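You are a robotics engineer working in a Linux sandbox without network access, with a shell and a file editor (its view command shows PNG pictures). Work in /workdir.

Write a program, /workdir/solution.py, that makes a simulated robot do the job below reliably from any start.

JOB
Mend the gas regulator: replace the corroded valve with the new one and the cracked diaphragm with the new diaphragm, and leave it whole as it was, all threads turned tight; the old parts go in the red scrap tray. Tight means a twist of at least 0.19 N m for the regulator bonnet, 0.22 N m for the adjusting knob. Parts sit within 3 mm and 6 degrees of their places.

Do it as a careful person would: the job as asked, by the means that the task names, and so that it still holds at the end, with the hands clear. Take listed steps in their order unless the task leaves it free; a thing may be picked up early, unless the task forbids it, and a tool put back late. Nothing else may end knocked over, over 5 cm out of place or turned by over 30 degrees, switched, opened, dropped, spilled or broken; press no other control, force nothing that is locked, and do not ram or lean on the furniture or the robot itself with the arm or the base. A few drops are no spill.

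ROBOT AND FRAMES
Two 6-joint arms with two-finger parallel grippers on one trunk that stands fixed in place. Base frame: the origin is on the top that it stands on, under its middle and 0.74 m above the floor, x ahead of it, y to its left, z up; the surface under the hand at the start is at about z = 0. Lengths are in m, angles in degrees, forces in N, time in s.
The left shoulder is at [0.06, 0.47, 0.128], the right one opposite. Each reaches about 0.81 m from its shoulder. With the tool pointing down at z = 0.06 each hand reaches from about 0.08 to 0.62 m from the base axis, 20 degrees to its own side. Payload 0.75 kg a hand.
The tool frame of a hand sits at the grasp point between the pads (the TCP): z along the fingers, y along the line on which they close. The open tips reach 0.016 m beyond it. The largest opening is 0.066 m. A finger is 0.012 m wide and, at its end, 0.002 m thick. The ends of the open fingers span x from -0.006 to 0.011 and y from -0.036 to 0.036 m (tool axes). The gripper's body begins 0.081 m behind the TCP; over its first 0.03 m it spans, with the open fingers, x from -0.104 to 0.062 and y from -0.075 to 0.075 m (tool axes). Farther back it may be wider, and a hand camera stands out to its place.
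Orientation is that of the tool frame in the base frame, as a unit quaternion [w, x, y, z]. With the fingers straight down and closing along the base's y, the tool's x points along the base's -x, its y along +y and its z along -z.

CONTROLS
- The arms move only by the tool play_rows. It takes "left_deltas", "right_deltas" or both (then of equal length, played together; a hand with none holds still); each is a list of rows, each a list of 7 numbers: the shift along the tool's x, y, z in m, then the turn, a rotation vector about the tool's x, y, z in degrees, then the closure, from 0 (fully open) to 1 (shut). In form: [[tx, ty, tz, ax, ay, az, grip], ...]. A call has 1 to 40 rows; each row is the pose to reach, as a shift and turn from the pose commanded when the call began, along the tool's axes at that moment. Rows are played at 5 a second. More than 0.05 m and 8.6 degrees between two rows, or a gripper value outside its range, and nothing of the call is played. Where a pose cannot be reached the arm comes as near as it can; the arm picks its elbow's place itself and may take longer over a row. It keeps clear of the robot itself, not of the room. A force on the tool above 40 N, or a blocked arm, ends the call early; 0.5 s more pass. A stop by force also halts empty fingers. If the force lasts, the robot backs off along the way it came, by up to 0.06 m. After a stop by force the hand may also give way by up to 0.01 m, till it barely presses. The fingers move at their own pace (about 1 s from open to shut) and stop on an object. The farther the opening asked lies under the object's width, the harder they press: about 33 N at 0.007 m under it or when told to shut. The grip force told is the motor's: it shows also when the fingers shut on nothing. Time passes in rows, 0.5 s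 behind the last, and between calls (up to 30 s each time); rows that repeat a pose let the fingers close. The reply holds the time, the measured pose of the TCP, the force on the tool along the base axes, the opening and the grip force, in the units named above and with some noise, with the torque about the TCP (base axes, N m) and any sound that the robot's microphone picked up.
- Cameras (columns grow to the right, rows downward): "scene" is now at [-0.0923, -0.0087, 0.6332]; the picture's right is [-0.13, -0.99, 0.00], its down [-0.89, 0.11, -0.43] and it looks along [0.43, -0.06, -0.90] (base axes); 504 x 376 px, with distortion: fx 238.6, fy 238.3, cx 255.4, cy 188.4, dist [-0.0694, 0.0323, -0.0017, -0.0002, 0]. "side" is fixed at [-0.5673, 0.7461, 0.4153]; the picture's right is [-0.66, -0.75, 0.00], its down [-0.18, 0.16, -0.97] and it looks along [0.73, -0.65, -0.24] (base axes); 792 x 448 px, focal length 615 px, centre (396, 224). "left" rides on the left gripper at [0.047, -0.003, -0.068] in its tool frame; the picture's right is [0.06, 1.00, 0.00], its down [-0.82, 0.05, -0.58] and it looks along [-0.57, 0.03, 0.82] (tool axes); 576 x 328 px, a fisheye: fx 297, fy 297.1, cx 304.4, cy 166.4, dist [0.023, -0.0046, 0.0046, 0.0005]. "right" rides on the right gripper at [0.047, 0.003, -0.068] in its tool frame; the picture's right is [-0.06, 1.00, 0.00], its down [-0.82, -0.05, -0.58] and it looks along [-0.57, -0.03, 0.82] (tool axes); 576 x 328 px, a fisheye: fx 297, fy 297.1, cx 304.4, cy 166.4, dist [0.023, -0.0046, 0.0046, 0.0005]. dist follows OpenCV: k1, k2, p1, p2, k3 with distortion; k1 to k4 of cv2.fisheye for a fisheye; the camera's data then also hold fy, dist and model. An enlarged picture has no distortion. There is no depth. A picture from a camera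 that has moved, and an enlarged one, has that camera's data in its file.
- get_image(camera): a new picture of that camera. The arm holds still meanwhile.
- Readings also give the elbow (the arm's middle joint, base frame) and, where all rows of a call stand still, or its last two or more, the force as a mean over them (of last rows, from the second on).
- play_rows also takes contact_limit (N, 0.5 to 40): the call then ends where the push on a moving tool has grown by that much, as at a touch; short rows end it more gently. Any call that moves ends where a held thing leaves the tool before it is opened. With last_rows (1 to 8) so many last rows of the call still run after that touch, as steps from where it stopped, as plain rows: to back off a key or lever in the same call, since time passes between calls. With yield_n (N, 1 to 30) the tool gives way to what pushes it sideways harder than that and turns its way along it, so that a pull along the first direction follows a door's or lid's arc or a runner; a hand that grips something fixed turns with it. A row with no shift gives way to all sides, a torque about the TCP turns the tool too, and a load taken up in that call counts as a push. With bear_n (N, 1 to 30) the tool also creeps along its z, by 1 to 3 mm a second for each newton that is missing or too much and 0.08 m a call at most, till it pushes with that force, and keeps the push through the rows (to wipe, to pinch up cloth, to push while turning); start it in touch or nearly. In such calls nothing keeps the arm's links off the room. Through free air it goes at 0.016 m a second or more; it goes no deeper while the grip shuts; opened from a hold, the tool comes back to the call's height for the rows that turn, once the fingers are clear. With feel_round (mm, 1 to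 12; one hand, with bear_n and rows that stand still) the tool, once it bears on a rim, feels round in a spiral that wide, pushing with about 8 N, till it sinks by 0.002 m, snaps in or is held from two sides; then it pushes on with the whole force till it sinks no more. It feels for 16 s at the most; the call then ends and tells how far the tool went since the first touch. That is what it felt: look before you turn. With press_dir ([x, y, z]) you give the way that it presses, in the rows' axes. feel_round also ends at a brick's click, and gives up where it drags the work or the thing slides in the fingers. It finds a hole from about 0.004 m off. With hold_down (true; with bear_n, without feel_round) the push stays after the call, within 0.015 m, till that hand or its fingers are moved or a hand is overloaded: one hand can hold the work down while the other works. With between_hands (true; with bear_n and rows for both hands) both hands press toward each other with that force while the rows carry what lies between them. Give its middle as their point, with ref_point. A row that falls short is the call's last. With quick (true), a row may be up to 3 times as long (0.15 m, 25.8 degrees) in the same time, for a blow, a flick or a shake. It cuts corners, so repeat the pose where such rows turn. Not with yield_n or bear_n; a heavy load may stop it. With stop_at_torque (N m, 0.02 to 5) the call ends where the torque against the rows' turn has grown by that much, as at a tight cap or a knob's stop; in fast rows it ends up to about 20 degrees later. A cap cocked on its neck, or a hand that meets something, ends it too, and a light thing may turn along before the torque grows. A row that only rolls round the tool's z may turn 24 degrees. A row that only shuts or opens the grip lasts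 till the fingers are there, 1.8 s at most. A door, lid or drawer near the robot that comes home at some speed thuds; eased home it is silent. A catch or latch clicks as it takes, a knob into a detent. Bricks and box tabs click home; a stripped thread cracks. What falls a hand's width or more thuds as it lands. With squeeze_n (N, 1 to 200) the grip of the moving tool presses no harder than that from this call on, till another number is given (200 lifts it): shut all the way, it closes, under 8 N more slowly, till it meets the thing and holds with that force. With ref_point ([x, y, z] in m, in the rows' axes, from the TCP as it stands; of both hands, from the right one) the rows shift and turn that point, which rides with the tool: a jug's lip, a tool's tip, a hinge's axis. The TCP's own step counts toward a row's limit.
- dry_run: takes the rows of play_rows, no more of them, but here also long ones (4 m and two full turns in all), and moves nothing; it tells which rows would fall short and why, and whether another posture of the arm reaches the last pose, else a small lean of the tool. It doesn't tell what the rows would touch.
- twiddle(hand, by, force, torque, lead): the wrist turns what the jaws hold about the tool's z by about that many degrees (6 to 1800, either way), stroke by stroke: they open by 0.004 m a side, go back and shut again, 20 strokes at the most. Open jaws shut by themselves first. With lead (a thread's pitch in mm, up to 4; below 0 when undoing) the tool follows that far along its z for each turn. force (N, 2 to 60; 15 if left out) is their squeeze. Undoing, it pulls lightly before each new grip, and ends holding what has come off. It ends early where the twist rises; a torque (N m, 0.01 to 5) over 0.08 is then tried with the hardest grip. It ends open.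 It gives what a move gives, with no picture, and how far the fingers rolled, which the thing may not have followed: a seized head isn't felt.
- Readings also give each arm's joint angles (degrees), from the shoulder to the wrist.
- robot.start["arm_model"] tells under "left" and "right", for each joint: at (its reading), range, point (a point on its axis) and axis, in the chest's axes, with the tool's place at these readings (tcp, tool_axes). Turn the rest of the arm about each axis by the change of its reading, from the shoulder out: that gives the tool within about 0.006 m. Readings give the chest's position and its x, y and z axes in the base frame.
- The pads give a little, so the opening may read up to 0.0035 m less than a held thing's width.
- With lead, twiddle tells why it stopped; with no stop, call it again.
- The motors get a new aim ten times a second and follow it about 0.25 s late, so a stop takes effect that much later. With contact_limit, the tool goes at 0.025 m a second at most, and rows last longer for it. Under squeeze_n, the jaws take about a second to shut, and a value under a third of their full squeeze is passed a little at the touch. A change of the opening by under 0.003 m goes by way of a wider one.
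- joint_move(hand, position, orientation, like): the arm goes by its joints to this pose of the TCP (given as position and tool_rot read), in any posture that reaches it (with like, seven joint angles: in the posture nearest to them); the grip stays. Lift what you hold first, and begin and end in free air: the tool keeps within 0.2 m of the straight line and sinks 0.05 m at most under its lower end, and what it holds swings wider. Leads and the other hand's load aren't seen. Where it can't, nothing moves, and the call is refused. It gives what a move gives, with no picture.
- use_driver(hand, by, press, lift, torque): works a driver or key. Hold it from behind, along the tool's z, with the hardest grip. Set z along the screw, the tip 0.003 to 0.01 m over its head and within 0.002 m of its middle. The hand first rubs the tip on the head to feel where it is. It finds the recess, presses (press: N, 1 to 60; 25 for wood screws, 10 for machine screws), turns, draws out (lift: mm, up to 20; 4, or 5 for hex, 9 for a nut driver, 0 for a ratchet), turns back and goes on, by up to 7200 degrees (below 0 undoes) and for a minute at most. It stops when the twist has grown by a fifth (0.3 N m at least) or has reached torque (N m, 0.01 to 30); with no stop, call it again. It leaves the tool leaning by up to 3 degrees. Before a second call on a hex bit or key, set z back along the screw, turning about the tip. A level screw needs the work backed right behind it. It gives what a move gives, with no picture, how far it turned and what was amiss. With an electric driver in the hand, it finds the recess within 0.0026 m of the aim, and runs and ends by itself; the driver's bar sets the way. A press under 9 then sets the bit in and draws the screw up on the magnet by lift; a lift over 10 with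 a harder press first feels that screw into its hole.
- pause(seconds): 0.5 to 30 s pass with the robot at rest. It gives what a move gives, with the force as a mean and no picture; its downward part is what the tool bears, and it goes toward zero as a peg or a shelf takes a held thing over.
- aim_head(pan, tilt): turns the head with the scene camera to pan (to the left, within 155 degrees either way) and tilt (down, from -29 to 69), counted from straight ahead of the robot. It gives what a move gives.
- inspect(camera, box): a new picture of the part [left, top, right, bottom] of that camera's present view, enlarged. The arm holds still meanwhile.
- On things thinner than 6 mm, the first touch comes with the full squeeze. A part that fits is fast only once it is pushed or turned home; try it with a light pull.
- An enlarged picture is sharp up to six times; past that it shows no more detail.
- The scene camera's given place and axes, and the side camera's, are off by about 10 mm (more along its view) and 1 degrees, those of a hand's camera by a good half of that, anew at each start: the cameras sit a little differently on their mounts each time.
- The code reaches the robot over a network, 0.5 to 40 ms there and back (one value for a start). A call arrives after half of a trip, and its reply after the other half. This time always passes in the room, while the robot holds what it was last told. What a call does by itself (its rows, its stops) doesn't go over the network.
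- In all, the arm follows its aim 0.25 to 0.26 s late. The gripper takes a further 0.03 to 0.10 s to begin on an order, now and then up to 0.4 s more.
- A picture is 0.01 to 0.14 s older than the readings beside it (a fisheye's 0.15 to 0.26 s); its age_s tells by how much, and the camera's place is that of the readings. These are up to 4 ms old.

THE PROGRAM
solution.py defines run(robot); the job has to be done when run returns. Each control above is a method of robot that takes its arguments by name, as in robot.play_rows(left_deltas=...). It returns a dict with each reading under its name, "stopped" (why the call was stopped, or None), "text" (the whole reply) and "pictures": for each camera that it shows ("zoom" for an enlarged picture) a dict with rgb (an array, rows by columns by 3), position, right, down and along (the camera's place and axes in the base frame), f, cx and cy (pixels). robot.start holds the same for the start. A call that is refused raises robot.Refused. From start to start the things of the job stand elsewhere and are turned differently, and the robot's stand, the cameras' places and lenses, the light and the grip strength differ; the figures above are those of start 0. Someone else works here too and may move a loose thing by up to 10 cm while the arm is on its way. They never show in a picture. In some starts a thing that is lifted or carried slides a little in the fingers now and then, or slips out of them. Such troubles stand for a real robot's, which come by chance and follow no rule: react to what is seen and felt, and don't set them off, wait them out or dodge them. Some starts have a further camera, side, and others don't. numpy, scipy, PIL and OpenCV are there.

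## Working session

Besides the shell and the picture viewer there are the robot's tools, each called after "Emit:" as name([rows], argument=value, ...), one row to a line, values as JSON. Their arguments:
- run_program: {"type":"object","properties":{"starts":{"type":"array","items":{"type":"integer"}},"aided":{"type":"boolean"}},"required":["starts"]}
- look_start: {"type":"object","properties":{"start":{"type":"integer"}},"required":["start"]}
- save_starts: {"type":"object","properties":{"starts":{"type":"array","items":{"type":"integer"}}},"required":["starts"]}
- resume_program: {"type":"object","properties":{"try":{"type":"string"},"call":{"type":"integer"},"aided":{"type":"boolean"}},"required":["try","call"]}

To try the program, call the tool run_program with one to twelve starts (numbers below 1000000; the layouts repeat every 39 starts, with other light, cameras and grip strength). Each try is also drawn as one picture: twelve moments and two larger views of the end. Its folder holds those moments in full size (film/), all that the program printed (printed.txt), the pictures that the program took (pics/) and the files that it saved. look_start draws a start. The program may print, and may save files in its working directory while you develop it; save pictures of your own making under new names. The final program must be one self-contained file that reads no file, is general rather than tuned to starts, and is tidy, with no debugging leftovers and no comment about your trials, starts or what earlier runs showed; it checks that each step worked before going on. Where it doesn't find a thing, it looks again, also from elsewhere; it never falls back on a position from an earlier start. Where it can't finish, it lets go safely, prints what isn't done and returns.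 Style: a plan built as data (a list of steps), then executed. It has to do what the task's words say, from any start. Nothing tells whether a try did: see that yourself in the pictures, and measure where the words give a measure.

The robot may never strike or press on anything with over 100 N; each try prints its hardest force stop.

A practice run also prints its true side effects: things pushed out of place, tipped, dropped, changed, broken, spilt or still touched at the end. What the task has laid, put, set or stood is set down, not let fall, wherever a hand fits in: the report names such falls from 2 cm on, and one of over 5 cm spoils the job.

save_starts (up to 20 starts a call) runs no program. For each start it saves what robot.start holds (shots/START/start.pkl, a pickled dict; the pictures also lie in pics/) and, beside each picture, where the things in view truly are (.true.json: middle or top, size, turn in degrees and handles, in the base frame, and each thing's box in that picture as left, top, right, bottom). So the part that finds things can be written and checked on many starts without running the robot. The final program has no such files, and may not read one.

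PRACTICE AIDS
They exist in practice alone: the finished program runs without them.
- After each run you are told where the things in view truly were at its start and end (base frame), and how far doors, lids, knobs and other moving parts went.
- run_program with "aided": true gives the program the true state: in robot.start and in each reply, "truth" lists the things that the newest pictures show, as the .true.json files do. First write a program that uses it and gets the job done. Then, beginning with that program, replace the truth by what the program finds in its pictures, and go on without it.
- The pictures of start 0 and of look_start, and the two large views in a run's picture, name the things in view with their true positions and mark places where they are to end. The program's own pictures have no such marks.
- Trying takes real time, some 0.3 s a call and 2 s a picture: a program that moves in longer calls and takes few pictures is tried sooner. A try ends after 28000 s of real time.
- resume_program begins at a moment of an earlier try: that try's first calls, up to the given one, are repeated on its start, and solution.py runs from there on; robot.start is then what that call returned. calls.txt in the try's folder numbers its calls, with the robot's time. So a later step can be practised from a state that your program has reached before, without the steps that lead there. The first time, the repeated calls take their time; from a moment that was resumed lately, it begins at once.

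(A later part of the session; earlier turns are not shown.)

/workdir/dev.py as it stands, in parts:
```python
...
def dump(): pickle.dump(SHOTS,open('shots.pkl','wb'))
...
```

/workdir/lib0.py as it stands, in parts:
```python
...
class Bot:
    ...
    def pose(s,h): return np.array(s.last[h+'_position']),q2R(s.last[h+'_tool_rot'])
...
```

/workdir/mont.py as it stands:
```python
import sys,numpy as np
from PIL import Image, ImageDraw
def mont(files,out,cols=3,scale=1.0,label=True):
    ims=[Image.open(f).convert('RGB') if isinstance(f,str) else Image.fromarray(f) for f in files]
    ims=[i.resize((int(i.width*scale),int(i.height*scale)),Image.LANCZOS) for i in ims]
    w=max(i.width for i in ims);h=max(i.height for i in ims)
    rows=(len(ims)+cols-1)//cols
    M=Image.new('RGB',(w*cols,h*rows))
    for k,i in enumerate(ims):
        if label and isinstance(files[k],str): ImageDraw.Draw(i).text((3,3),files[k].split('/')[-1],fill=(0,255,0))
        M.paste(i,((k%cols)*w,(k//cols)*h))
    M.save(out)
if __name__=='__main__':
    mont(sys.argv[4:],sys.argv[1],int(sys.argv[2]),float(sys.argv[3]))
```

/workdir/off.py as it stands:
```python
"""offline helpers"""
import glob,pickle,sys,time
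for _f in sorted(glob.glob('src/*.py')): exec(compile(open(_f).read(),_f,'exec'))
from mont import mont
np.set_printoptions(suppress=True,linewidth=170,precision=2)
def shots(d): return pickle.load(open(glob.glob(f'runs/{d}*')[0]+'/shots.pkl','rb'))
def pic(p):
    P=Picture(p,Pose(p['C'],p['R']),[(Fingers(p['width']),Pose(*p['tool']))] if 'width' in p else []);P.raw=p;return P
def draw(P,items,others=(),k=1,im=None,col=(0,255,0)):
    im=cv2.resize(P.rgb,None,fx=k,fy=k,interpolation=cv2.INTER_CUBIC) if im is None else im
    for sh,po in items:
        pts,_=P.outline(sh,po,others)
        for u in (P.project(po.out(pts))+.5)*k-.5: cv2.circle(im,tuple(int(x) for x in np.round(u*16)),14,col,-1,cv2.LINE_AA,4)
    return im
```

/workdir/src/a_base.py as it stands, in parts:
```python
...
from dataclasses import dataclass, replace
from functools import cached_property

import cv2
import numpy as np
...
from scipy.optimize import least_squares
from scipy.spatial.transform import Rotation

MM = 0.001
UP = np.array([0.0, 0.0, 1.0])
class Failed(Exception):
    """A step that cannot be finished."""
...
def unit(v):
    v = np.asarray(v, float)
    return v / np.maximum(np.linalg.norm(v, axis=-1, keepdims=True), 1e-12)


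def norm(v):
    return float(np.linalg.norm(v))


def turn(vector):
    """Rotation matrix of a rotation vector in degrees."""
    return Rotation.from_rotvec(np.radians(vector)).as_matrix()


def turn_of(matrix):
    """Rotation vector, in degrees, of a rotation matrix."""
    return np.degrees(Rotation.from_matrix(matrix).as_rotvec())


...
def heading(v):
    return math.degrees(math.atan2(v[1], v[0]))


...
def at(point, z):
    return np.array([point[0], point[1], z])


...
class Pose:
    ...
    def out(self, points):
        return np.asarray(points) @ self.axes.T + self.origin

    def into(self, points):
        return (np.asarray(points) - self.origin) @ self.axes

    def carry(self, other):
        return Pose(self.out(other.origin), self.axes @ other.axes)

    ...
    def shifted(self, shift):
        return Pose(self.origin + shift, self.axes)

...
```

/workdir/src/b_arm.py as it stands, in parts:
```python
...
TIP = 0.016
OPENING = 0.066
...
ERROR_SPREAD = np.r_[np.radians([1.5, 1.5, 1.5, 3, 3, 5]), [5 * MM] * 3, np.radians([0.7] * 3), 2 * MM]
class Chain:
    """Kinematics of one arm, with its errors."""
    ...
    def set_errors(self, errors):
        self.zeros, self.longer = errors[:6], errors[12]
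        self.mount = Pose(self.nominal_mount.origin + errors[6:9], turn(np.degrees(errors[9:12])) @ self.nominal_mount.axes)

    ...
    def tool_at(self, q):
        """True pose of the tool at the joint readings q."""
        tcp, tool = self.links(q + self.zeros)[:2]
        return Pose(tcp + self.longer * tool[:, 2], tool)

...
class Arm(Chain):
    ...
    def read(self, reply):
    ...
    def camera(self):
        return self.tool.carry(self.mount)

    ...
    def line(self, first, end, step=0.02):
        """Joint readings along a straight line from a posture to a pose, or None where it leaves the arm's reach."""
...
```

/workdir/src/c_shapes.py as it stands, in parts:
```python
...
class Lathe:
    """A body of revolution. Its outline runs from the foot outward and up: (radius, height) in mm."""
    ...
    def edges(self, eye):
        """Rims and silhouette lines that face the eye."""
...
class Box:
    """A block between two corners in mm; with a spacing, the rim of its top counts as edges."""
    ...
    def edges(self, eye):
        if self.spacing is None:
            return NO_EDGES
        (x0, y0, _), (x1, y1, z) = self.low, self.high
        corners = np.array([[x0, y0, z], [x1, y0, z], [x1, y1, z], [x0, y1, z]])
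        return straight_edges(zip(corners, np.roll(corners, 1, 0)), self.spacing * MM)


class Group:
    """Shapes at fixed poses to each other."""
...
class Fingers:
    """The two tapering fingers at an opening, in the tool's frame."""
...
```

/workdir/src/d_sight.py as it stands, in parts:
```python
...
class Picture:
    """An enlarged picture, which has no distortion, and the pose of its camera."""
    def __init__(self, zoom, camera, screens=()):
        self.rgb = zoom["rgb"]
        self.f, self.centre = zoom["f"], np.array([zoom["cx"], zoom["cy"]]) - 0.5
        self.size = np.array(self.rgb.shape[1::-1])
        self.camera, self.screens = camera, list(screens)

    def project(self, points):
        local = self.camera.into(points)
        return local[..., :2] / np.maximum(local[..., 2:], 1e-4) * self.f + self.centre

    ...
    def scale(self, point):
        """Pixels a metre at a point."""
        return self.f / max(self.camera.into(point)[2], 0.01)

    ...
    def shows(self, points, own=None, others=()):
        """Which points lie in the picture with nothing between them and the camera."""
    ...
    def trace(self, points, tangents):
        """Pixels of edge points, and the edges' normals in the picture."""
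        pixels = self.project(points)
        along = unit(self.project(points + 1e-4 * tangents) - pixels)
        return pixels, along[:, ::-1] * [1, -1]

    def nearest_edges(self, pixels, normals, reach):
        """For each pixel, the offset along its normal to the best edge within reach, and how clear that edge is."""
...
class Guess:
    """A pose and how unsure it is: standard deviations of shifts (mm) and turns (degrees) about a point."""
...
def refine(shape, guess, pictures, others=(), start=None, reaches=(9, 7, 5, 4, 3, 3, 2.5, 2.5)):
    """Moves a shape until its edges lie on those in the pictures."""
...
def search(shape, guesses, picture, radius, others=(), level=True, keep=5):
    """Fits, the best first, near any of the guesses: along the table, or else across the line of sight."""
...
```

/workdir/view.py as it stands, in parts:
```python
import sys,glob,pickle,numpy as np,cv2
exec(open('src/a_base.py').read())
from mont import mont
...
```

View /workdir/pics/m.png

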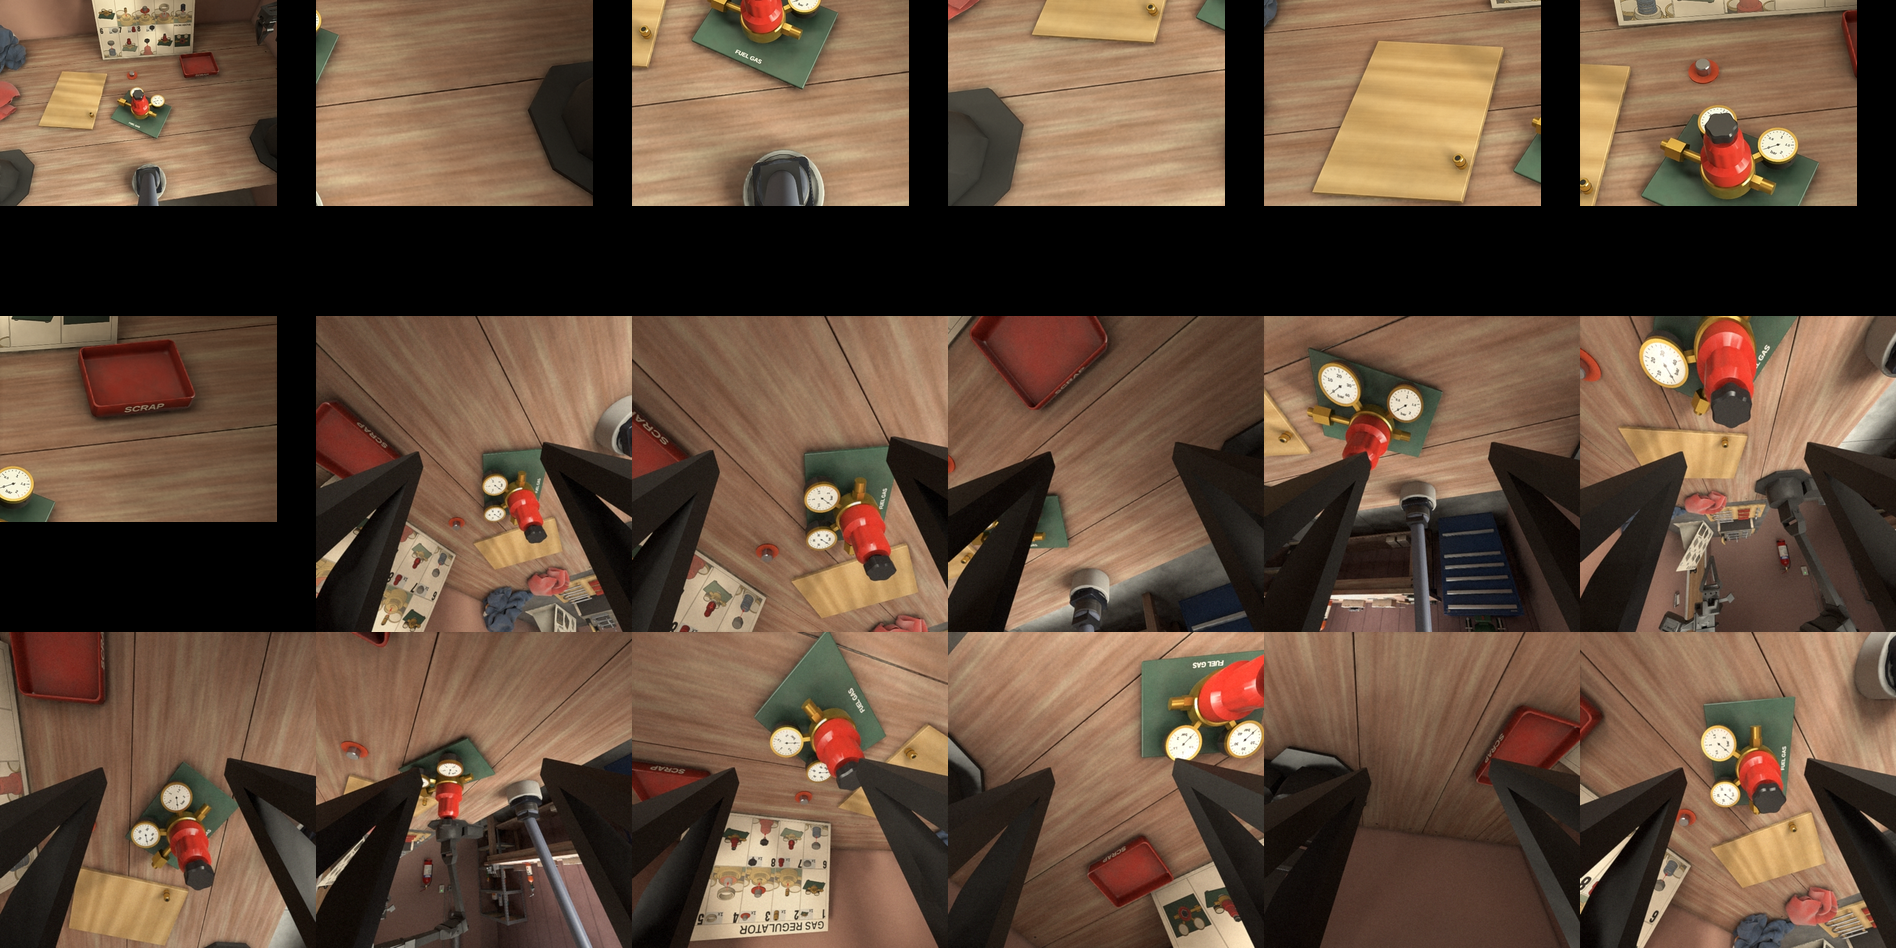

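```bash
cd /workdir; cat > src/e_calibration.py <<'EOF'


# ---------------------------------------------------------------- self-calibration

TABLE = (0.0, 0.48), (-0.45, 0.45)


def top_view(picture, cell, area=TABLE, height=0.0):
    """The picture redrawn on a level grid (rows along x, columns along y), the grid, and where it is well seen."""
    grid = np.stack(np.meshgrid(*(np.arange(*span, cell) for span in area), [height], indexing="ij"), -1)[:, :, 0]
    pixels = picture.project(grid).astype(np.float32)
    steep = unit(picture.camera.origin - grid)[..., 2] > 0.5
    seen = steep & np.all((pixels > 2) & (pixels < picture.size - 3), -1)
    return cv2.remap(picture.rgb, pixels[..., 0], pixels[..., 1], cv2.INTER_CUBIC), grid, seen


def grain_marks(picture):
    """Marks in the table's grain: their places, their rays in the camera's frame and their descriptions."""
    rgb, grid, seen = top_view(picture, 1 * MM)
    red, green, blue = np.moveaxis(cv2.GaussianBlur(rgb, (0, 0), 2).astype(np.float32) + 1, -1, 0)
    wood = seen & (red > 45) & (red > 1.08 * green) & (red < 2 * green) & (blue > 0.55 * green)
    grey = cv2.cvtColor(rgb, cv2.COLOR_RGB2GRAY).astype(np.float32) + 4
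    grain = np.clip(128 + 500 * np.log(cv2.GaussianBlur(grey, (0, 0), 0.8) / cv2.GaussianBlur(grey, (0, 0), 10)), 0, 255)
    grain, mask = grain.astype(np.uint8), cv2.erode(wood.astype(np.uint8), np.ones((13, 13)))
    sift = cv2.SIFT_create(contrastThreshold=0.02, edgeThreshold=14)
    marks = {mark.pt: mark for mark in sift.detect(grain, mask) if mark.size > 2.2}
    marks = sorted(marks.values(), key=lambda mark: -mark.response)[:1200]
    if len(marks) < 20:
        return None
    for mark in marks:
        mark.angle = 0
    marks, descriptions = sift.compute(grain, marks)
    places = grid[0, 0] + np.array([(mark.pt[1] - 0.25, mark.pt[0] - 0.25, 0) for mark in marks]) * MM
    return places[:, :2].astype(np.float32), unit(picture.camera.into(places)), np.sqrt(descriptions / descriptions.sum(1)[:, None])


def shared_marks(first, second):
    """The rays, in both cameras, of the marks that two pictures share."""
    likeness = np.where(cdist(first[0], second[0]) < 0.09, first[2] @ second[2].T, 0)
    partner = likeness.argmax(1)
    runner_up, best = np.partition(likeness, -2, 1)[:, -2:].T
    chosen = np.flatnonzero((1 - best < 0.7 * (1 - runner_up)) & (best > 0.85))
    if len(chosen) >= 12:
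        agree = cv2.findHomography(first[0][chosen] / MM, second[0][partner[chosen]] / MM, cv2.RANSAC, 1.5)[1]
        chosen = chosen[agree.ravel() > 0]
    if len(chosen) < 12:
        return None
    chosen = chosen[::1 + len(chosen) // 80]
    return first[1][chosen], second[1][partner[chosen]]


def find_fingertips(picture, arm, width):
    """The point between the fingertips in the camera's frame, or None."""
    picture = Picture(picture.zoom, arm.nominal_mount)
    tips, sight = TIP * UP, unit(TIP * UP - arm.nominal_mount.origin)
    guesses = [Guess(Pose(depth * sight), tips + depth * sight, (5, 5, 5, 1, 1, 1)) for depth in np.arange(-14, 14.1, 1) * MM]
    fits = search(Fingers(width), guesses, picture, 0.02, level=False)
    return picture.camera.into(fits[0].pose.out(tips)) if fits and fits[0].score > 0.45 else None


def calibrate(arms, views, fingertips):
    """Finds the arms' errors and the scene camera's, so that all views agree on the grain of the table.

    A view is a picture with its arm and joint readings, or with None twice for the scene camera.
    Returns the scene camera's correction and how many marks fit in each view."""
    marks = [grain_marks(picture) for picture, _, _ in views]
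    pairs = [(i, j, shared_marks(marks[i], marks[j])) for i, j in combinations(range(len(views)), 2)
             if marks[i] and marks[j] and (views[i][1] or views[j][1])]
    pairs = [pair for pair in pairs if pair[2]]
    if not pairs:
        raise Failed("the cameras do not recognise the table")
    owners = np.concatenate([np.tile([i, j], (len(rays[0]), 1)) for i, j, rays in pairs])
    rays = np.concatenate([np.stack(rays, 1) for _, _, rays in pairs])
    spread = np.r_[ERROR_SPREAD, ERROR_SPREAD, [15 * MM] * 3, [1.5] * 3]

    def misses(x):
        errors = x * spread
        for arm, own in zip(arms, errors[:26].reshape(2, 13)):
            arm.set_errors(own)
        scene = Pose(errors[26:29], turn(errors[29:]))
        cameras = [arm.tool_at(q).carry(arm.mount) if arm else picture.camera.carry(scene) for picture, arm, q in views]
        origins, axes = np.array([c.origin for c in cameras])[owners], np.array([c.axes for c in cameras])[owners]
        sights = np.einsum("nkij,nkj->nki", axes, rays)
        lengths = -origins[..., 2] / sights[..., 2]
        places = origins + sights * lengths[..., None]
        apart = (places[:, 0] - places[:, 1])[:, :2] / (0.0017 * lengths.mean(1, keepdims=True))
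        tips = [(arm.mount.out(seen) - (TIP + arm.longer) * UP) / (0.03 * MM) for arm, seen in fingertips]
        return np.concatenate([apart.ravel(), *tips, 2 * x]), scene

    x, count = np.zeros(len(spread)), 2 * len(rays)
    for tolerance in (60, 15, 4, 1.5, 1):
        weights = np.ones(len(misses(x)[0]))
        weights[:count] = 1 / np.hypot(1, np.linalg.norm(misses(x)[0][:count].reshape(-1, 2), axis=1) / tolerance).repeat(2) ** 2
        x = least_squares(lambda x: weights * misses(x)[0], x, method="lm", max_nfev=4 * len(x)).x
    left, scene = misses(x)
    fitting = np.linalg.norm(left[:count].reshape(-1, 2), axis=1) < 2
    return scene, np.bincount(owners[fitting].ravel(), minlength=len(views))
EOF
python3 - <<'EOF'
import re
a=open('src/a_base.py').read()
a=a.replace("from functools import cached_property\n","from functools import cached_property\nfrom itertools import combinations\n").replace("from scipy.spatial.transform","from scipy.spatial.distance import cdist\nfrom scipy.spatial.transform")
open('src/a_base.py','w').write(a)
s=open('src/d_sight.py').read()
s=s.replace('        self.rgb = zoom["rgb"]\n','        self.zoom, self.rgb = zoom, zoom["rgb"]\n');open('src/d_sight.py','w').write(s)
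s=open('src/b_arm.py').read()
s=s.replace('''        self.mount = Pose(self.nominal_mount.origin + errors[6:9], turn(np.degrees(errors[9:12])) @ self.nominal_mount.axes)''','''        self.mount = Pose(self.nominal_mount.origin + errors[6:9], turn(np.degrees(errors[9:12])) @ self.nominal_mount.axes)''')
open('src/b_arm.py','w').write(s)
s=open('src/e_calibration.py').read()
s=s.replace("(TIP + arm.longer) * UP","TIP * UP");open('src/e_calibration.py','w').write(s)
EOF
cat > t6.py <<'EOF'
from off import *
def load(s,run='017'):
    S=shots(f'{run}_start{s}/');arms={h:Chain(h) for h in ('right','left')}
    return S,arms
def cal(S,arms,use=True,sel=None):
    views=[(pic(p),arms.get(p['hand']),p.get('q')) for p in S if p['tag'] in('cal','scene')][1:]
    if sel: views=views[:6]+[v for k,v in enumerate(views[6:]) if k%10 in sel]
    tips=[(arms[p['hand']],find_fingertips(pic(p),arms[p['hand']],p['width'])) for p in S if p['tag']=='fingers']
    scene,cnt=calibrate(list(arms.values()),views,[t for t in tips if t[1] is not None] if use else [])
    return scene,cnt,tips
if __name__=='__main__':
  for s in (0,2,3,4,7,9,10,13,15,18):
    S,arms=load(s);t=time.time();scene,cnt,tips=cal(S,arms,False)
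    print(s,'%.1fs'%(time.time()-t),cnt)
    for a,tp in tips: print('   ',a.hand,np.degrees(a.zeros),(a.mount.origin-a.nominal_mount.origin)*1000,turn_of(a.mount.axes@a.nominal_mount.axes.T),'%.1f'%(a.longer*1000),'tip',None if tp is None else a.mount.out(tp)*1000)
EOF
sed -i "s#glob.glob(f'runs/{d}\*')\[0\]+'/shots.pkl'#(f'runs/{d}' if d.endswith('/') else glob.glob(f'runs/{d}*')[0])+'/shots.pkl'#" off.py; python3 t6.py
```

```text
0 14.3s [ 463  904  487  437  662  454  736  717  757  673  966  717  815  643  438 1006  701  710  530  775 1042  689  743  708  153  876]
    right [ 1.29  0.07  0.14 -2.56 -0.3  -6.86] [-2.61 -1.24  0.2 ] [-0.4   0.28 -0.12] 0.0 tip [-0.51 -0.36 15.69]
    left [-0.72 -0.22  0.16  1.14  2.06  2.14] [-4.45  4.28  6.69] [-0.25  0.32 -0.11] 1.1 tip [-0.13  0.23 14.89]
2 14.0s [ 730 1056  538  535  865  693  790  763  625  667 1076  787  804  659  284  997  774  875  804  899 1117  860  904  680  405 1125]
    right [-0.39  0.3   0.11 -0.47  2.73  0.37] [-6.15  1.54 -3.08] [ 0.41 -0.39 -0.02] -0.5 tip [-1.05  0.17 15.76]
    left [ 1.72  0.02 -0.14 -3.24 -0.42 -3.18] [1.43 3.83 0.45] [-0.02  1.27 -0.  ] 0.1 tip [-0.39  0.58 15.93]
3 12.9s [ 700  967  647  802 1147  772 1182  849 1167 1037 1393 1272 1092 1007  689 1292 1307 1027 1247 1205 1450 1181 1230 1047  506 1281]
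    right [-1.18 -0.32  0.5   2.66  0.57  4.5 ] [ 3.61  2.21 -1.45] [-0.03 -0.22  0.06] -0.2 tip [-0.13 -0.12 16.33]
    left [ 0.24 -0.01  0.03 -0.2  -0.02  0.66] [ 9.65 -0.9  -0.9 ] [ 0.06 -0.5  -0.01] -0.1 tip [ 0.22  0.54 15.58]
4 13.9s [ 682 1017  548  503  785  604  759  810  491  589  963  756  869  810  484  816  633  724  716  854  851  546  686  683  193  900]
    right [ 0.31  0.25 -0.34 -1.72 -0.25 -3.74] [ 4.35 -0.4  -2.31] [-0.5  -0.74 -0.06] -0.4 tip [-2.03 -1.95 21.16]
    left [-0.34 -0.04 -0.55  1.63 -0.73  2.04] [-4.14  0.11  0.62] [ 0.11 -0.58 -0.04] 0.1 tip [-0.05 -0.09 15.1 ]
7 13.0s [484 553 302 303 974 761 803 483 765 391 860 611 782 628 214 828 734 376 799 795 966 377 657 699 185 840]
    right [ 1.32  0.62 -0.21 -4.38  1.69 -3.01] [-1.47  4.45 -1.17] [ 0.23 -0.13 -0.13] -0.2 tip [-0.22  0.16 15.48]
    left [ 0.41  0.16 -0.17 -0.99  1.98 -0.92] [-3.09 -1.83 -4.77] [-0.09 -0.15  0.05] -0.8 tip [-0.22  0.38 15.63]
9 13.0s [ 774 1019  646  772 1101  795  952  908  996  895 1261  961  991  775  579  953 1034  819 1136  792 1275  931 1123  742  535 1127]
    right [ 0.18  0.31 -0.38 -1.92  1.35  3.87] [0.82 3.67 1.85] [0.48 0.22 0.02] 0.3 tip [ 0.26 -0.26 15.37]
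    left [ 0.36 -0.35  0.19  0.45 -1.47  1.09] [0.93 0.98 0.54] [ 0.02  0.   -0.04] 0.1 tip [-0.28  0.13 16.  ]
10 13.6s [ 731 1066  640  559  795  665  473  527  652  597  853  746  594  644  262  773 1027  911 1092  939 1218  869 1229  795  575 1228]
    right [-1.01 -0.32  0.15  2.77 -0.12  1.61] [-1.89 -4.77  6.14] [-0.07 -0.15  0.11] 1.0 tip [ 0.3  -0.1  13.92]
    left [ 0.01  0.17  0.1   0.   -0.3  -1.07] [10.06 -4.22 -8.47] [-0.5   0.3   0.08] -1.4 tip [-0.45 -0.34 17.49]
13 13.0s [ 840 1083  397  314  473  445  980  835  930  823 1199  816 1008  952  550 1004  508  487  597  586  718  364  798  910  260  605]
    right [-0.09 -0.08 -0.3   0.08  0.95 -1.44] [-2.29 -1.64  1.4 ] [-0.45 -0.33 -0.  ] 0.2 tip [ 0.32 -0.49 14.58]
    left [-0.37 -0.7   0.59  1.62 -0.64 -2.49] [5.47 0.24 3.33] [ 0.94 -0.58  0.04] 0.5 tip [ 0.55  0.45 14.49]
15 14.0s [ 838 1124  659  275  916  781  808  738 1014  741 1050  792 1022  988  567  965 1097  735 1162 1010 1134  631 1158  905  443 1049]
    right [ 0.72  0.39 -0.39 -1.41  0.66  1.08] [ 3.58 -3.51 -1.65] [0.44 0.48 0.08] -0.3 tip [-0.15  0.3  15.53]
    left [-0.31  0.08 -0.23 -0.07  2.24  1.73] [ 7.18  1.12 -0.37] [ 0.73  0.24 -0.06] -0.1 tip [-0.17  0.36 15.53]
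18 15.5s [ 494  840  522  381 1154  756 1090  819 1090  857 1213  968 1180  970  759 1188  773  642  811  696  989  692  694  868  227  923]
    right [-0.25 -0.15 -0.38  1.81 -0.98 -1.68] [ 3.    1.9  -2.79] [-0.41  0.39 -0.06] -0.4 tip [ 0.23 -0.25 16.96]
    left [-0.18  0.17  0.04 -0.77 -0.   -0.95] [ 3.1  -1.76 -5.31] [-0.02 -0.35  0.04] -0.9 tip [-0.06  0.14 16.27]
```

```bash
cd /workdir; python3 - <<'EOF'
s=open('src/e_calibration.py').read()
old=s[s.index('def find_fingertips'):s.index('def calibrate')]
new='''def find_fingertips(pictures, arm):
    """The point between the open fingertips in the camera's frame, or None. Blending the pictures blurs all else."""
    blend = np.mean([picture.rgb for picture in pictures], 0).astype(np.float32)
    picture = Picture({**pictures[0].zoom, "rgb": blend}, arm.nominal_mount)
    tips, sight = TIP * UP, unit(TIP * UP - arm.nominal_mount.origin)
    guesses = [Guess(Pose(depth * sight), tips + depth * sight, (5, 5, 5, 1, 1, 1)) for depth in np.arange(-16, 16.1, 1) * MM]
    fits = search(Fingers(OPENING), guesses, picture, 0.02, level=False, keep=10)
    return picture.camera.into(fits[0].pose.out(tips)) if fits and fits[0].score > 0.6 else None


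'''
open('src/e_calibration.py','w').write(s.replace(old,new))
EOF
cat > t7.py <<'EOF'
from t6 import *
ims=[]
for s in (0,2,3,4,7,9,10,13,15,18):
    S,arms=load(s)
    for h,a in arms.items():
        Ps=[pic(p) for p in S if p['tag']=='cal' and p['hand']==h]
        blend=np.mean([p.rgb for p in Ps],0).astype(np.float32);P=Picture({**Ps[0].zoom,'rgb':blend},a.nominal_mount)
        tips,sight=TIP*UP,unit(TIP*UP-a.nominal_mount.origin)
        G=[Guess(Pose(d*sight),tips+d*sight,(5,5,5,1,1,1)) for d in np.arange(-16,16.1,1)*MM]
        F=search(Fingers(OPENING),G,P,0.02,level=False,keep=10)
        p=[p for p in S if p['tag']=='fingers' and p['hand']==h][0];Q=Picture(p,a.nominal_mount);f=refine(Fingers(OPENING),Guess(F[0].pose,F[0].pose.out(tips),(5,5,5,1,1,1)),[Q],reaches=(4,3,3,2.5))
        print(s,h,F[0].pose.out(tips)*1000,(f.pose.out(tips)-F[0].pose.out(tips))*1000,np.array([x.score for x in F[:6]]),'%.2f'%f.score,p['width'])
        if s==4: P.rgb=blend.astype(np.uint8);ims.append(draw(P,[(Fingers(OPENING),F[0].pose)]));ims.append(draw(Q,[(Fingers(OPENING),f.pose)]))
mont(ims[:2],'pics/m.png',2,1.2)
EOF
python3 t7.py
```

```text
0 right [ 1.82  0.04 14.65] [-0.02 -0.07  0.32] [0.62 0.61 0.61 0.6  0.59 0.59] 0.55 0.066
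0 left [ 3.89 -4.66  7.87] [-0.05  0.07  0.29] [0.59 0.58 0.57 0.57 0.55 0.55] 0.54 0.066
2 right [ 6.45 -0.77 17.25] [-0.03  0.08  0.26] [0.6  0.6  0.6  0.59 0.59 0.55] 0.56 0.066
2 left [-3.75 -3.45 14.53] [-0.04 -0.01  0.21] [0.62 0.62 0.62 0.6  0.59 0.59] 0.57 0.066
3 right [-3.39 -2.23 17.66] [-0.02 -0.09  0.34] [0.65 0.65 0.65 0.65 0.62 0.61] 0.54 0.066
3 left [-8.99  1.19 17.65] [-0.02 -0.03  0.26] [0.66 0.66 0.65 0.64 0.62 0.61] 0.59 0.066
4 right [-3.4  -0.83 18.77] [-0.01 -0.02  0.34] [0.63 0.63 0.62 0.62 0.61 0.61] 0.58 0.066
4 left [ 4.92 -0.12 15.61] [-0.11  0.04  0.64] [0.6  0.6  0.59 0.59 0.58 0.58] 0.57 0.066
7 right [ 1.53 -3.62 16.16] [-0.08 -0.18  0.71] [0.62 0.62 0.59 0.59 0.59 0.59] 0.51 0.066
7 left [ 3.67  1.99 18.33] [-0.03  0.16  0.53] [0.59 0.59 0.59 0.59 0.59 0.59] 0.46 0.066
9 right [-0.92 -2.96 13.34] [-0.02 -0.16  0.21] [0.65 0.65 0.65 0.65 0.62 0.59] 0.50 0.0659
9 left [-1.18 -0.75 15.21] [-0.06 -0.07  0.35] [0.62 0.62 0.61 0.6  0.59 0.59] 0.59 0.0659
10 right [2.33 4.33 8.82] [-0.07  0.1   0.46] [0.6  0.59 0.58 0.57 0.57 0.56] 0.51 0.066
10 left [-10.97   3.09  25.47] [-0.01  0.04  0.22] [0.67 0.67 0.66 0.65 0.65 0.64] 0.63 0.066
13 right [ 2.78  0.72 14.2 ] [-0.03  0.01  0.33] [0.59 0.59 0.58 0.58 0.58 0.57] 0.51 0.0659
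13 left [-4.23  1.49 11.73] [0.03 0.1  0.16] [0.6  0.6  0.59 0.59 0.59 0.59] 0.55 0.0659
15 right [-4.52  4.63 16.71] [-0.07 -0.01  0.53] [0.6  0.6  0.59 0.59 0.59 0.59] 0.50 0.066
15 left [-7.83  0.08 15.9 ] [-0.07 -0.04  0.33] [0.64 0.64 0.64 0.62 0.61 0.6 ] 0.61 0.066
18 right [-3.41 -3.01 19.23] [-0.04  0.11  0.39] [0.63 0.63 0.63 0.62 0.61 0.6 ] 0.56 0.0659
18 left [-2.59  1.6  21.52] [-0.11  0.16  0.65] [0.61 0.61 0.61 0.61 0.61 0.61] 0.57 0.0659
```

View /workdir/pics/m.png

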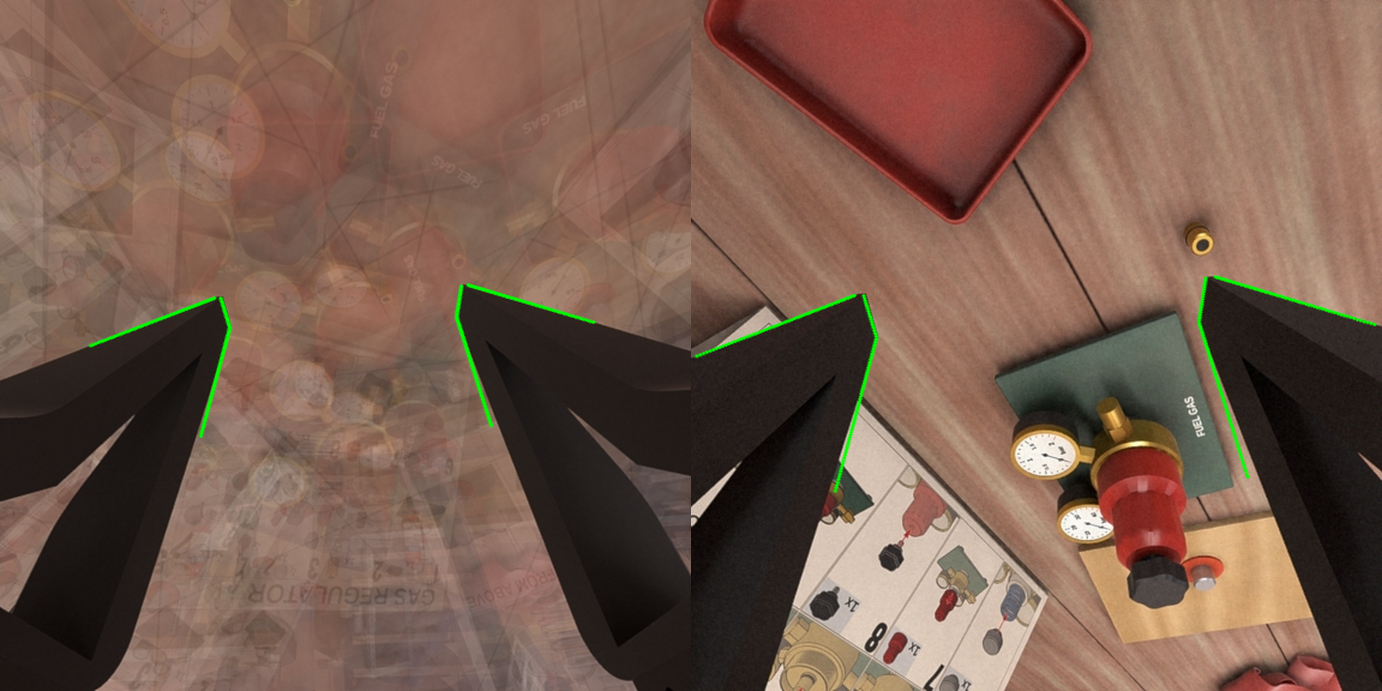

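```bash
cd /workdir; cat > t8.py <<'EOF'
from t6 import *
from scipy.optimize import minimize
D=[]
for s in (0,2,3,9,13,15):
    S,arms=load(s);cal(S,arms,False)
    for h,a in arms.items():
        Ps=[pic(p) for p in S if p['tag']=='cal' and p['hand']==h]
        D.append(Picture({**Ps[0].zoom,'rgb':np.mean([p.rgb for p in Ps],0).astype(np.float32)},a.mount))
def setp(x): Fingers.FRONT=(x[0]*MM,x[1]);Fingers.BACK=(x[2]*MM,x[3]);Fingers.INSIDE=(x[4]*MM,x[5]);Fingers.OUTSIDE=(x[6]*MM,x[7])
x=np.array([9,.21,-1,-.41,0,.09,1.6,.48]);tips=TIP*UP
for it in range(6):
    setp(x);F=[search(Fingers(.066),[Guess(Pose([0,0,d*MM]),tips,(2,2,2,.1,.1,.1)) for d in (-2,-1,0,1,2)],P,.003,level=False)[0] for P in D]
    sh=np.array([f.pose.out(tips)-tips for f in F])*1000;print(x,np.mean([f.score for f in F]),sh.mean(0),sh.std(0))
    A=[];b=[]
    for P,f in zip(D,F):
        po=f.pose.shifted(-sh.mean(0)*MM);setp(x);p,t=Fingers(.066).edges(None);px,n=P.trace(po.out(p),t);o,c=P.nearest_edges(px,n,5);J=[]
        for k in range(8):
            y=x.copy();y[k]+=1e-5;setp(y);J.append(((P.project(po.out(Fingers(.066).edges(None)[0]))-px)*n).sum(1)/1e-5)
        A.append(np.array(J).T*c[:,None]);b.append(o*c)
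    pr=np.diag([3,300,3,300,10,10,3,10.]);x=x+np.linalg.lstsq(np.vstack(A+[pr]),np.concatenate(b+[np.zeros(8)]),rcond=None)[0]
np.set_printoptions(precision=3);print(x)
EOF
python3 t8.py
```

```text
Traceback (most recent call last):
  File "/workdir/t8.py", line 5, in <module>
    S,arms=load(s);cal(S,arms,False)
                   ~~~^^^^^^^^^^^^^^
  File "/workdir/t6.py", line 8, in cal
    tips=[(arms[p['hand']],find_fingertips(pic(p),arms[p['hand']],p['width'])) for p in S if p['tag']=='fingers']
                           ~~~~~~~~~~~~~~~^^^^^^^^^^^^^^^^^^^^^^^^^^^^^^^^^^^
TypeError: find_fingertips() takes 2 positional arguments but 3 were given
```

```bash
cd /workdir; sed -i "s/    tips=\[(arms\[p\['hand'\]\].*/    tips=[(a,find_fingertips([v[0] for v in views if v[1] is a],a)) for a in arms.values()]/" t6.py; python3 t8.py
```

```text
[ 9.    0.21 -1.   -0.41  0.    0.09  1.6   0.48] 0.5924065910650168 [ 0.05  0.08 -2.07] [0.34 0.37 0.67]
[ 8.68  0.21 -1.24 -0.4  -0.02  0.12  1.32  0.43] 0.8736184051380107 [-0.    0.01 -0.01] [0.31 0.29 0.5 ]
[ 8.68  0.2  -1.32 -0.4   0.    0.12  1.33  0.43] 0.8747401862037226 [-0.    0.01  0.01] [0.31 0.29 0.49]
[ 8.68  0.2  -1.33 -0.4   0.01  0.12  1.35  0.44] 0.8753845205581438 [-0.    0.01  0.01] [0.31 0.29 0.48]
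[ 8.67  0.2  -1.33 -0.39  0.01  0.12  1.37  0.44] 0.8759580377171107 [-0.    0.01  0.  ] [0.3  0.29 0.48]
[ 8.66  0.2  -1.34 -0.39  0.01  0.12  1.41  0.44] 0.8764174066134499 [-0.    0.01  0.  ] [0.3  0.29 0.48]
[ 8.647  0.2   -1.339 -0.388  0.007  0.114  1.448  0.447]
```

```bash
cd /workdir; sed -i 's/FRONT, BACK, INSIDE, OUTSIDE = .*/FRONT, BACK, INSIDE, OUTSIDE = (8.65 * MM, 0.2), (-1.35 * MM, -0.39), (0.0, 0.115), (1.45 * MM, 0.447)/' src/c_shapes.py
cat > src/f_things.py <<'EOF'


# ---------------------------------------------------------------- the things of the job (mm)

VALVE = Lathe([(0, 0), (6, 0), (7, 1), (7, 8.9), (7.3, 9.4), (7, 10), (7, 21), (6, 22), (3.95, 22), (0, 22)], (4,), 0.6)
DIAPHRAGM = Lathe([(0, 14), (8, 14), (8, 0), (23, 0), (23, 2.8), (11.2, 2.8), (11.2, 17.6), (9.85, 19), (0, 19)])
RING = Lathe([(17.4, 0), (22, 0), (23, 1), (23, 11), (22, 12), (17.4, 12)])
SPRING = Lathe([(13.9, 0), (15.9, 2.1), (15.9, 35.9), (13.9, 38), (11.9, 35.9), (11.9, 2.1)])
BUTTON = Lathe([(0, 0), (10, 0), (11, 1), (11, 6), (16, 6), (16, 13.45), (14.5, 15), (0, 15)])
CAPPED_SPRING = Lathe([(0, 32), (11.9, 32), (11.9, 2.1), (13.9, 0), (15.9, 2.1), (16, 38), (16, 45.45), (14.5, 47), (0, 47)], (1,))
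BONNET = Lathe([(0, 58), (18, 58), (18, 25), (26.5, 22), (26.5, 0), (30, 0), (30, 25.1), (22.2, 31.2), (22, 63.2), (16.6, 69.3),
                (9, 69.3), (9, 74.7), (17.4, 77.5), (17.4, 88.5), (15.6, 90.5), (0, 90.5)], (1, 2, 3), 1.5)
HOUSING = Lathe([(0, 14), (20, 14), (20, 32.4), (34, 32.4), (34, 56), (32, 58), (26.2, 58), (26.2, 70), (25.2, 72), (24.1, 72),
                 (23.6, 66), (8, 66), (8, 58), (0, 58)], (1, 2, 12), 1.5)
GAUGE = Lathe([(0, 35), (25, 35), (25, 55.3), (21.6, 55), (0, 55)], (1,), 3)
BODY = Group([HOUSING, (GAUGE, Pose([0.0427, 0.0545, 0])), (GAUGE, Pose([-0.0427, 0.0545, 0])),
              Box((-95, -65, 0), (95, 75, 14), 5), Box((-93, -14, 32), (-30, 14, 60)), Box((30, -10, 36), (61, 10, 56)),
              Box((-35, 24, 38), (35, 42, 52))])
REGULATOR = Group([BODY, (BONNET, Pose([0, 0, 0.059]))])
BOARD = Box((-100, -130, 0), (100, 130, 9), 5)
TRAY = Group([Box((-75, -60, 0), (75, 60, 4)), Box((-75, -60, 0), (-69, 60, 28), 4), Box((69, -60, 0), (75, 60, 28), 4),
              Box((-75, -60, 0), (75, -54, 28), 4), Box((-75, 54, 0), (75, 60, 28), 4)])
EOF
cat > t9.py <<'EOF'
from t6 import *
import json
def T(s): return {t['name']:t for t in json.load(open(f'shots/{s}/pics/000_scene.true.json'))['things']}
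def world(s):
    try: return pickle.load(open(f'/tmp/cal{s}.pkl','rb'))
    except FileNotFoundError: pass
    S,arms=load(s);scene,cnt,tips=cal(S,arms);out=[]
    for p in S:
        p=dict(p)
        if p['hand']=='scene': c=Pose(p['C'],p['R']).carry(scene)
        else: a=arms[p['hand']];t=a.tool_at(p['q']);c=t.carry(a.mount);p['tool']=(t.origin,t.axes)
        p['C'],p['R']=c.origin,c.axes;out.append(p)
    pickle.dump(out,open(f'/tmp/cal{s}.pkl','wb'));return out
STARTS=(0,2,3,4,7,9,10,13,15,18)
if __name__=='__main__':
  for s in STARTS:
    W=world(s);t=T(s);c=at(t['regulator bonnet']['centre'],0);po=Pose(c,turn([0,0,t['regulator body']['yaw']]));res={}
    for p in W:
        P=pic(p)
        if P.shows(np.array([c+[0,0,.15],c+[0,0,.06]])).all() and norm(P.camera.origin-c)<(1 if p['hand']=='scene' else .42):
            F=search(REGULATOR,[Guess(po,c+.05*UP,(9,9,.5,.2,.2,2))],P,.015)
            if F and F[0].score>.2: res.setdefault(p['hand'],[]).append([*(F[0].pose.origin-c)[:2]*1000,heading(F[0].pose.axes[:,0])-t['regulator body']['yaw'],F[0].score])
    print(s,' | '.join(f'{h} n{len(v)} {np.mean(v,0)} sd {np.std(v,0)[:2]}' for h,v in res.items()))
EOF
python3 t9.py
```

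```text
0 scene n2 [-2.84 -0.59  0.79  0.58] sd [0.02 0.12] | right n7 [-2.65 -0.58  0.51  0.5 ] sd [0.16 0.13] | left n7 [-2.68 -0.26  1.23  0.47] sd [0.32 0.32]
2 scene n2 [-3.99 -0.22 -0.62  0.57] sd [0.02 0.03] | right n7 [-3.59 -0.31 -1.14  0.54] sd [0.22 0.33] | left n6 [-4.25  0.24 -0.66  0.5 ] sd [0.49 0.62]
3 scene n2 [-1.5   0.38 -0.45  0.54] sd [0.17 0.31] | right n5 [-1.33  0.39 -0.73  0.48] sd [0.14 0.93] | left n5 [-1.25  0.55 -0.48  0.48] sd [0.46 0.36]
4 scene n2 [ 4.27 -2.41 -0.81  0.55] sd [0.1  0.14] | right n6 [ 4.55 -2.53 -0.91  0.5 ] sd [0.27 0.46] | left n7 [ 4.14 -2.6  -0.46  0.52] sd [0.22 0.54]
7 scene n2 [-5.76 -1.97  0.27  0.53] sd [0.18 0.13] | right n5 [-5.92 -2.72  0.13  0.44] sd [0.8  0.65] | left n4 [-5.68 -0.78  0.41  0.38] sd [0.15 0.23]
9 scene n2 [ 0.99 -1.75 -1.02  0.55] sd [0.13 0.26] | right n8 [ 1.11 -2.06 -1.08  0.5 ] sd [0.46 0.69] | left n7 [ 0.68 -1.74 -0.29  0.51] sd [0.28 0.46]
10 scene n2 [ 0.57  0.28 -0.19  0.51] sd [0.06 0.23] | right n8 [ 0.48  0.5  -0.17  0.51] sd [0.27 0.33] | left n6 [0.81 0.56 0.39 0.5 ] sd [0.28 0.26]
13 scene n3 [ 0.04 -0.31 -0.3   0.55] sd [0.26 0.27] | right n6 [ 0.03  0.04 -0.26  0.47] sd [0.25 0.23] | left n4 [-0.25 -0.64  0.34  0.46] sd [0.25 0.41]
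15 scene n2 [-3.13  0.9   0.87  0.54] sd [0.08 0.24] | right n4 [-3.17  0.96  0.29  0.31] sd [0.14 0.23] | left n3 [-3.02  0.91  0.59  0.42] sd [0.13 0.07]
18 scene n5 [3.52 1.84 0.05 0.56] sd [0.25 0.23] | right n9 [3.68 1.82 0.06 0.47] sd [0.44 0.64] | left n3 [4.35 2.04 0.69 0.42] sd [0.21 0.06]
```

```bash
cd /workdir
cat > t10.py <<'EOF'
from t9 import *
def ch(rgb): l=np.log(np.asarray(rgb,float)+3);return np.stack([l[...,0]-l[...,1],l[...,2]-l[...,1],l[...,1]],-1)
def samp(P,X):
    u=np.round(P.project(X)).astype(int);ok=np.all((u>=0)&(u<P.size),1);return P.rgb[u[ok,1],u[ok,0]]
A={}
for s in STARTS:
    W=world(s);t=T(s);c=at(t['regulator bonnet']['centre'],0);po=Pose(c,turn([0,0,t['regulator body']['yaw']]));line=[]
    for cam in ('scene','right','left'):
        Ps=[pic(p) for p in W if p['hand']==cam];tab=[]
        for P in Ps:
            rgb,g,seen=top_view(P,.004);k=ch(rgb[seen]);k=k[(k[:,2]>3.6)&(k[:,0]>.05)&(k[:,0]<.7)&(k[:,1]>-.5)];tab.append(np.median(k,0))
        ref=np.median(tab,0);line.append(f'{ref} sd{np.std(tab,0)[:2]}')
        for P,tb in zip(Ps,tab):
            r=np.r_[ref[:2],tb[2]]
            def add(n,X,own=None):
                X=X[P.shows(X,own,[(REGULATOR,po)] if n!='plate' else ())]
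                if len(X)>3: A.setdefault(n,[]).append(ch(samp(P,X))-r)
            a=np.linspace(0,6.28,40);circ=np.c_[np.cos(a),np.sin(a),0*a];G=np.random.rand(60,3)*[2,2,0]-[1,1,0]
            add('plate',po.out(G*[.08,.008,0]+[0,-.04,.0145]),(REGULATOR,po))
            for n,key,h,z in (('tray','red scrap tray',(.045,.03,0),.004),('board','service board',(.08,.11,0),.009)): add(n,Pose(at(t[key]['centre'],0),turn([0,0,t[key]['yaw']])).out(G*h+z*UP))
            add('table',np.array([.13,-.25,0])+G*[.06,.06,0])
            for n,sh in (('new valve',VALVE),('new diaphragm',DIAPHRAGM)):
                if t[n]['tilt']>3: continue
                o=at(t[n]['centre'],t[n]['foot_top_z'][0])
                if P.shows(o[None]+.03*UP,None,[(REGULATOR,po)])[0] and P.scale(o)>900:
                    F=search(sh,[Guess(Pose(o),o+.01*UP,(9,9,1,1,1,1))],P,.01)
                    if F and F[0].score>.3:
                        q=F[0].pose
                        if sh is VALVE: add('vside',q.out(circ*.0072+.015*UP),(sh,q));add('vtop',q.out(circ*.005+.022*UP))
                        else: add('disc',q.out(circ*.018+.003*UP),(sh,q));add('boss',q.out(circ*.005+.019*UP))
    print(s,line)
for n,v in A.items():
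    v=np.vstack(v);print(n,len(v),*[np.percentile(v[:,k],[2,15,50,85,98]) for k in range(3)])
EOF
python3 t10.py
```

```text
0 ['[ 0.24 -0.16  4.81] sd[0.01 0.01]', '[ 0.27 -0.2   4.64] sd[0.01 0.01]', '[ 0.28 -0.21  4.67] sd[0.01 0.01]']
2 ['[ 0.24 -0.2   4.87] sd[0.01 0.01]', '[ 0.29 -0.21  4.66] sd[0.01 0.01]', '[ 0.25 -0.21  4.86] sd[0.01 0.01]']
3 ['[ 0.28 -0.23  4.95] sd[0.02 0.01]', '[ 0.26 -0.21  4.88] sd[0.01 0.01]', '[ 0.27 -0.21  4.88] sd[0.01 0.01]']
4 ['[ 0.26 -0.18  4.86] sd[0.02 0.01]', '[ 0.27 -0.17  4.75] sd[0.01 0.  ]', '[ 0.27 -0.2   4.84] sd[0.01 0.  ]']
7 ['[ 0.31 -0.25  4.81] sd[0.01 0.01]', '[ 0.28 -0.21  4.84] sd[0.01 0.01]', '[ 0.25 -0.19  4.85] sd[0.01 0.01]']
9 ['[ 0.3  -0.24  4.65] sd[0.03 0.02]', '[ 0.35 -0.27  4.61] sd[0.02 0.01]', '[ 0.32 -0.27  4.68] sd[0.02 0.01]']
10 ['[ 0.24 -0.27  4.86] sd[0.02 0.05]', '[ 0.27 -0.25  4.68] sd[0.02 0.  ]', '[ 0.21 -0.2   4.84] sd[0.01 0.01]']
13 ['[ 0.32 -0.26  4.71] sd[0.01 0.01]', '[ 0.27 -0.25  4.62] sd[0.01 0.01]', '[ 0.29 -0.26  4.74] sd[0.01 0.01]']
15 ['[ 0.28 -0.15  4.71] sd[0.01 0.02]', '[ 0.27 -0.15  4.76] sd[0.01 0.  ]', '[ 0.28 -0.17  4.69] sd[0.01 0.  ]']
18 ['[ 0.26 -0.18  4.83] sd[0.01 0.05]', '[ 0.28 -0.21  4.81] sd[0.01 0.  ]', '[ 0.27 -0.22  4.66] sd[0.01 0.01]']
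plate 9318 [-0.45 -0.4  -0.36 -0.25  0.02] [-0.06  0.02  0.04  0.08  0.15] [-1.51 -0.6  -0.25 -0.08  0.16]
tray 9848 [-0.1   0.42  0.57  0.67  0.76] [-0.08  0.02  0.05  0.09  0.13] [-1.79 -0.83 -0.61 -0.45 -0.29]
board 10702 [-0.14 -0.05 -0.03 -0.01  0.1 ] [-0.23 -0.21 -0.18 -0.14  0.14] [-1.92  0.08  0.23  0.33  0.43]
table 9951 [-0.13 -0.06 -0.01  0.05  0.87] [-0.11 -0.01  0.01  0.05  0.17] [-2.   -1.42 -0.07  0.09  0.21]
vside 1741 [-0.03  0.04  0.1   0.19  0.26] [-1.12 -0.68 -0.39 -0.19 -0.06] [-0.87 -0.56 -0.37 -0.12  0.12]
vtop 2985 [-0.28 -0.19 -0.05  0.    0.04] [-0.62 -0.47 -0.36 -0.2   0.1 ] [-0.3   0.    0.34  0.64  0.81]
disc 2201 [0.24 0.57 0.62 0.66 0.71] [-0.26 -0.2  -0.16 -0.11  0.02] [-0.7  -0.57 -0.45 -0.36 -0.26]
boss 2480 [-0.27 -0.24 -0.2  -0.17 -0.15] [0.12 0.15 0.17 0.21 0.24] [-0.44  0.1   0.38  0.55  0.73]
```

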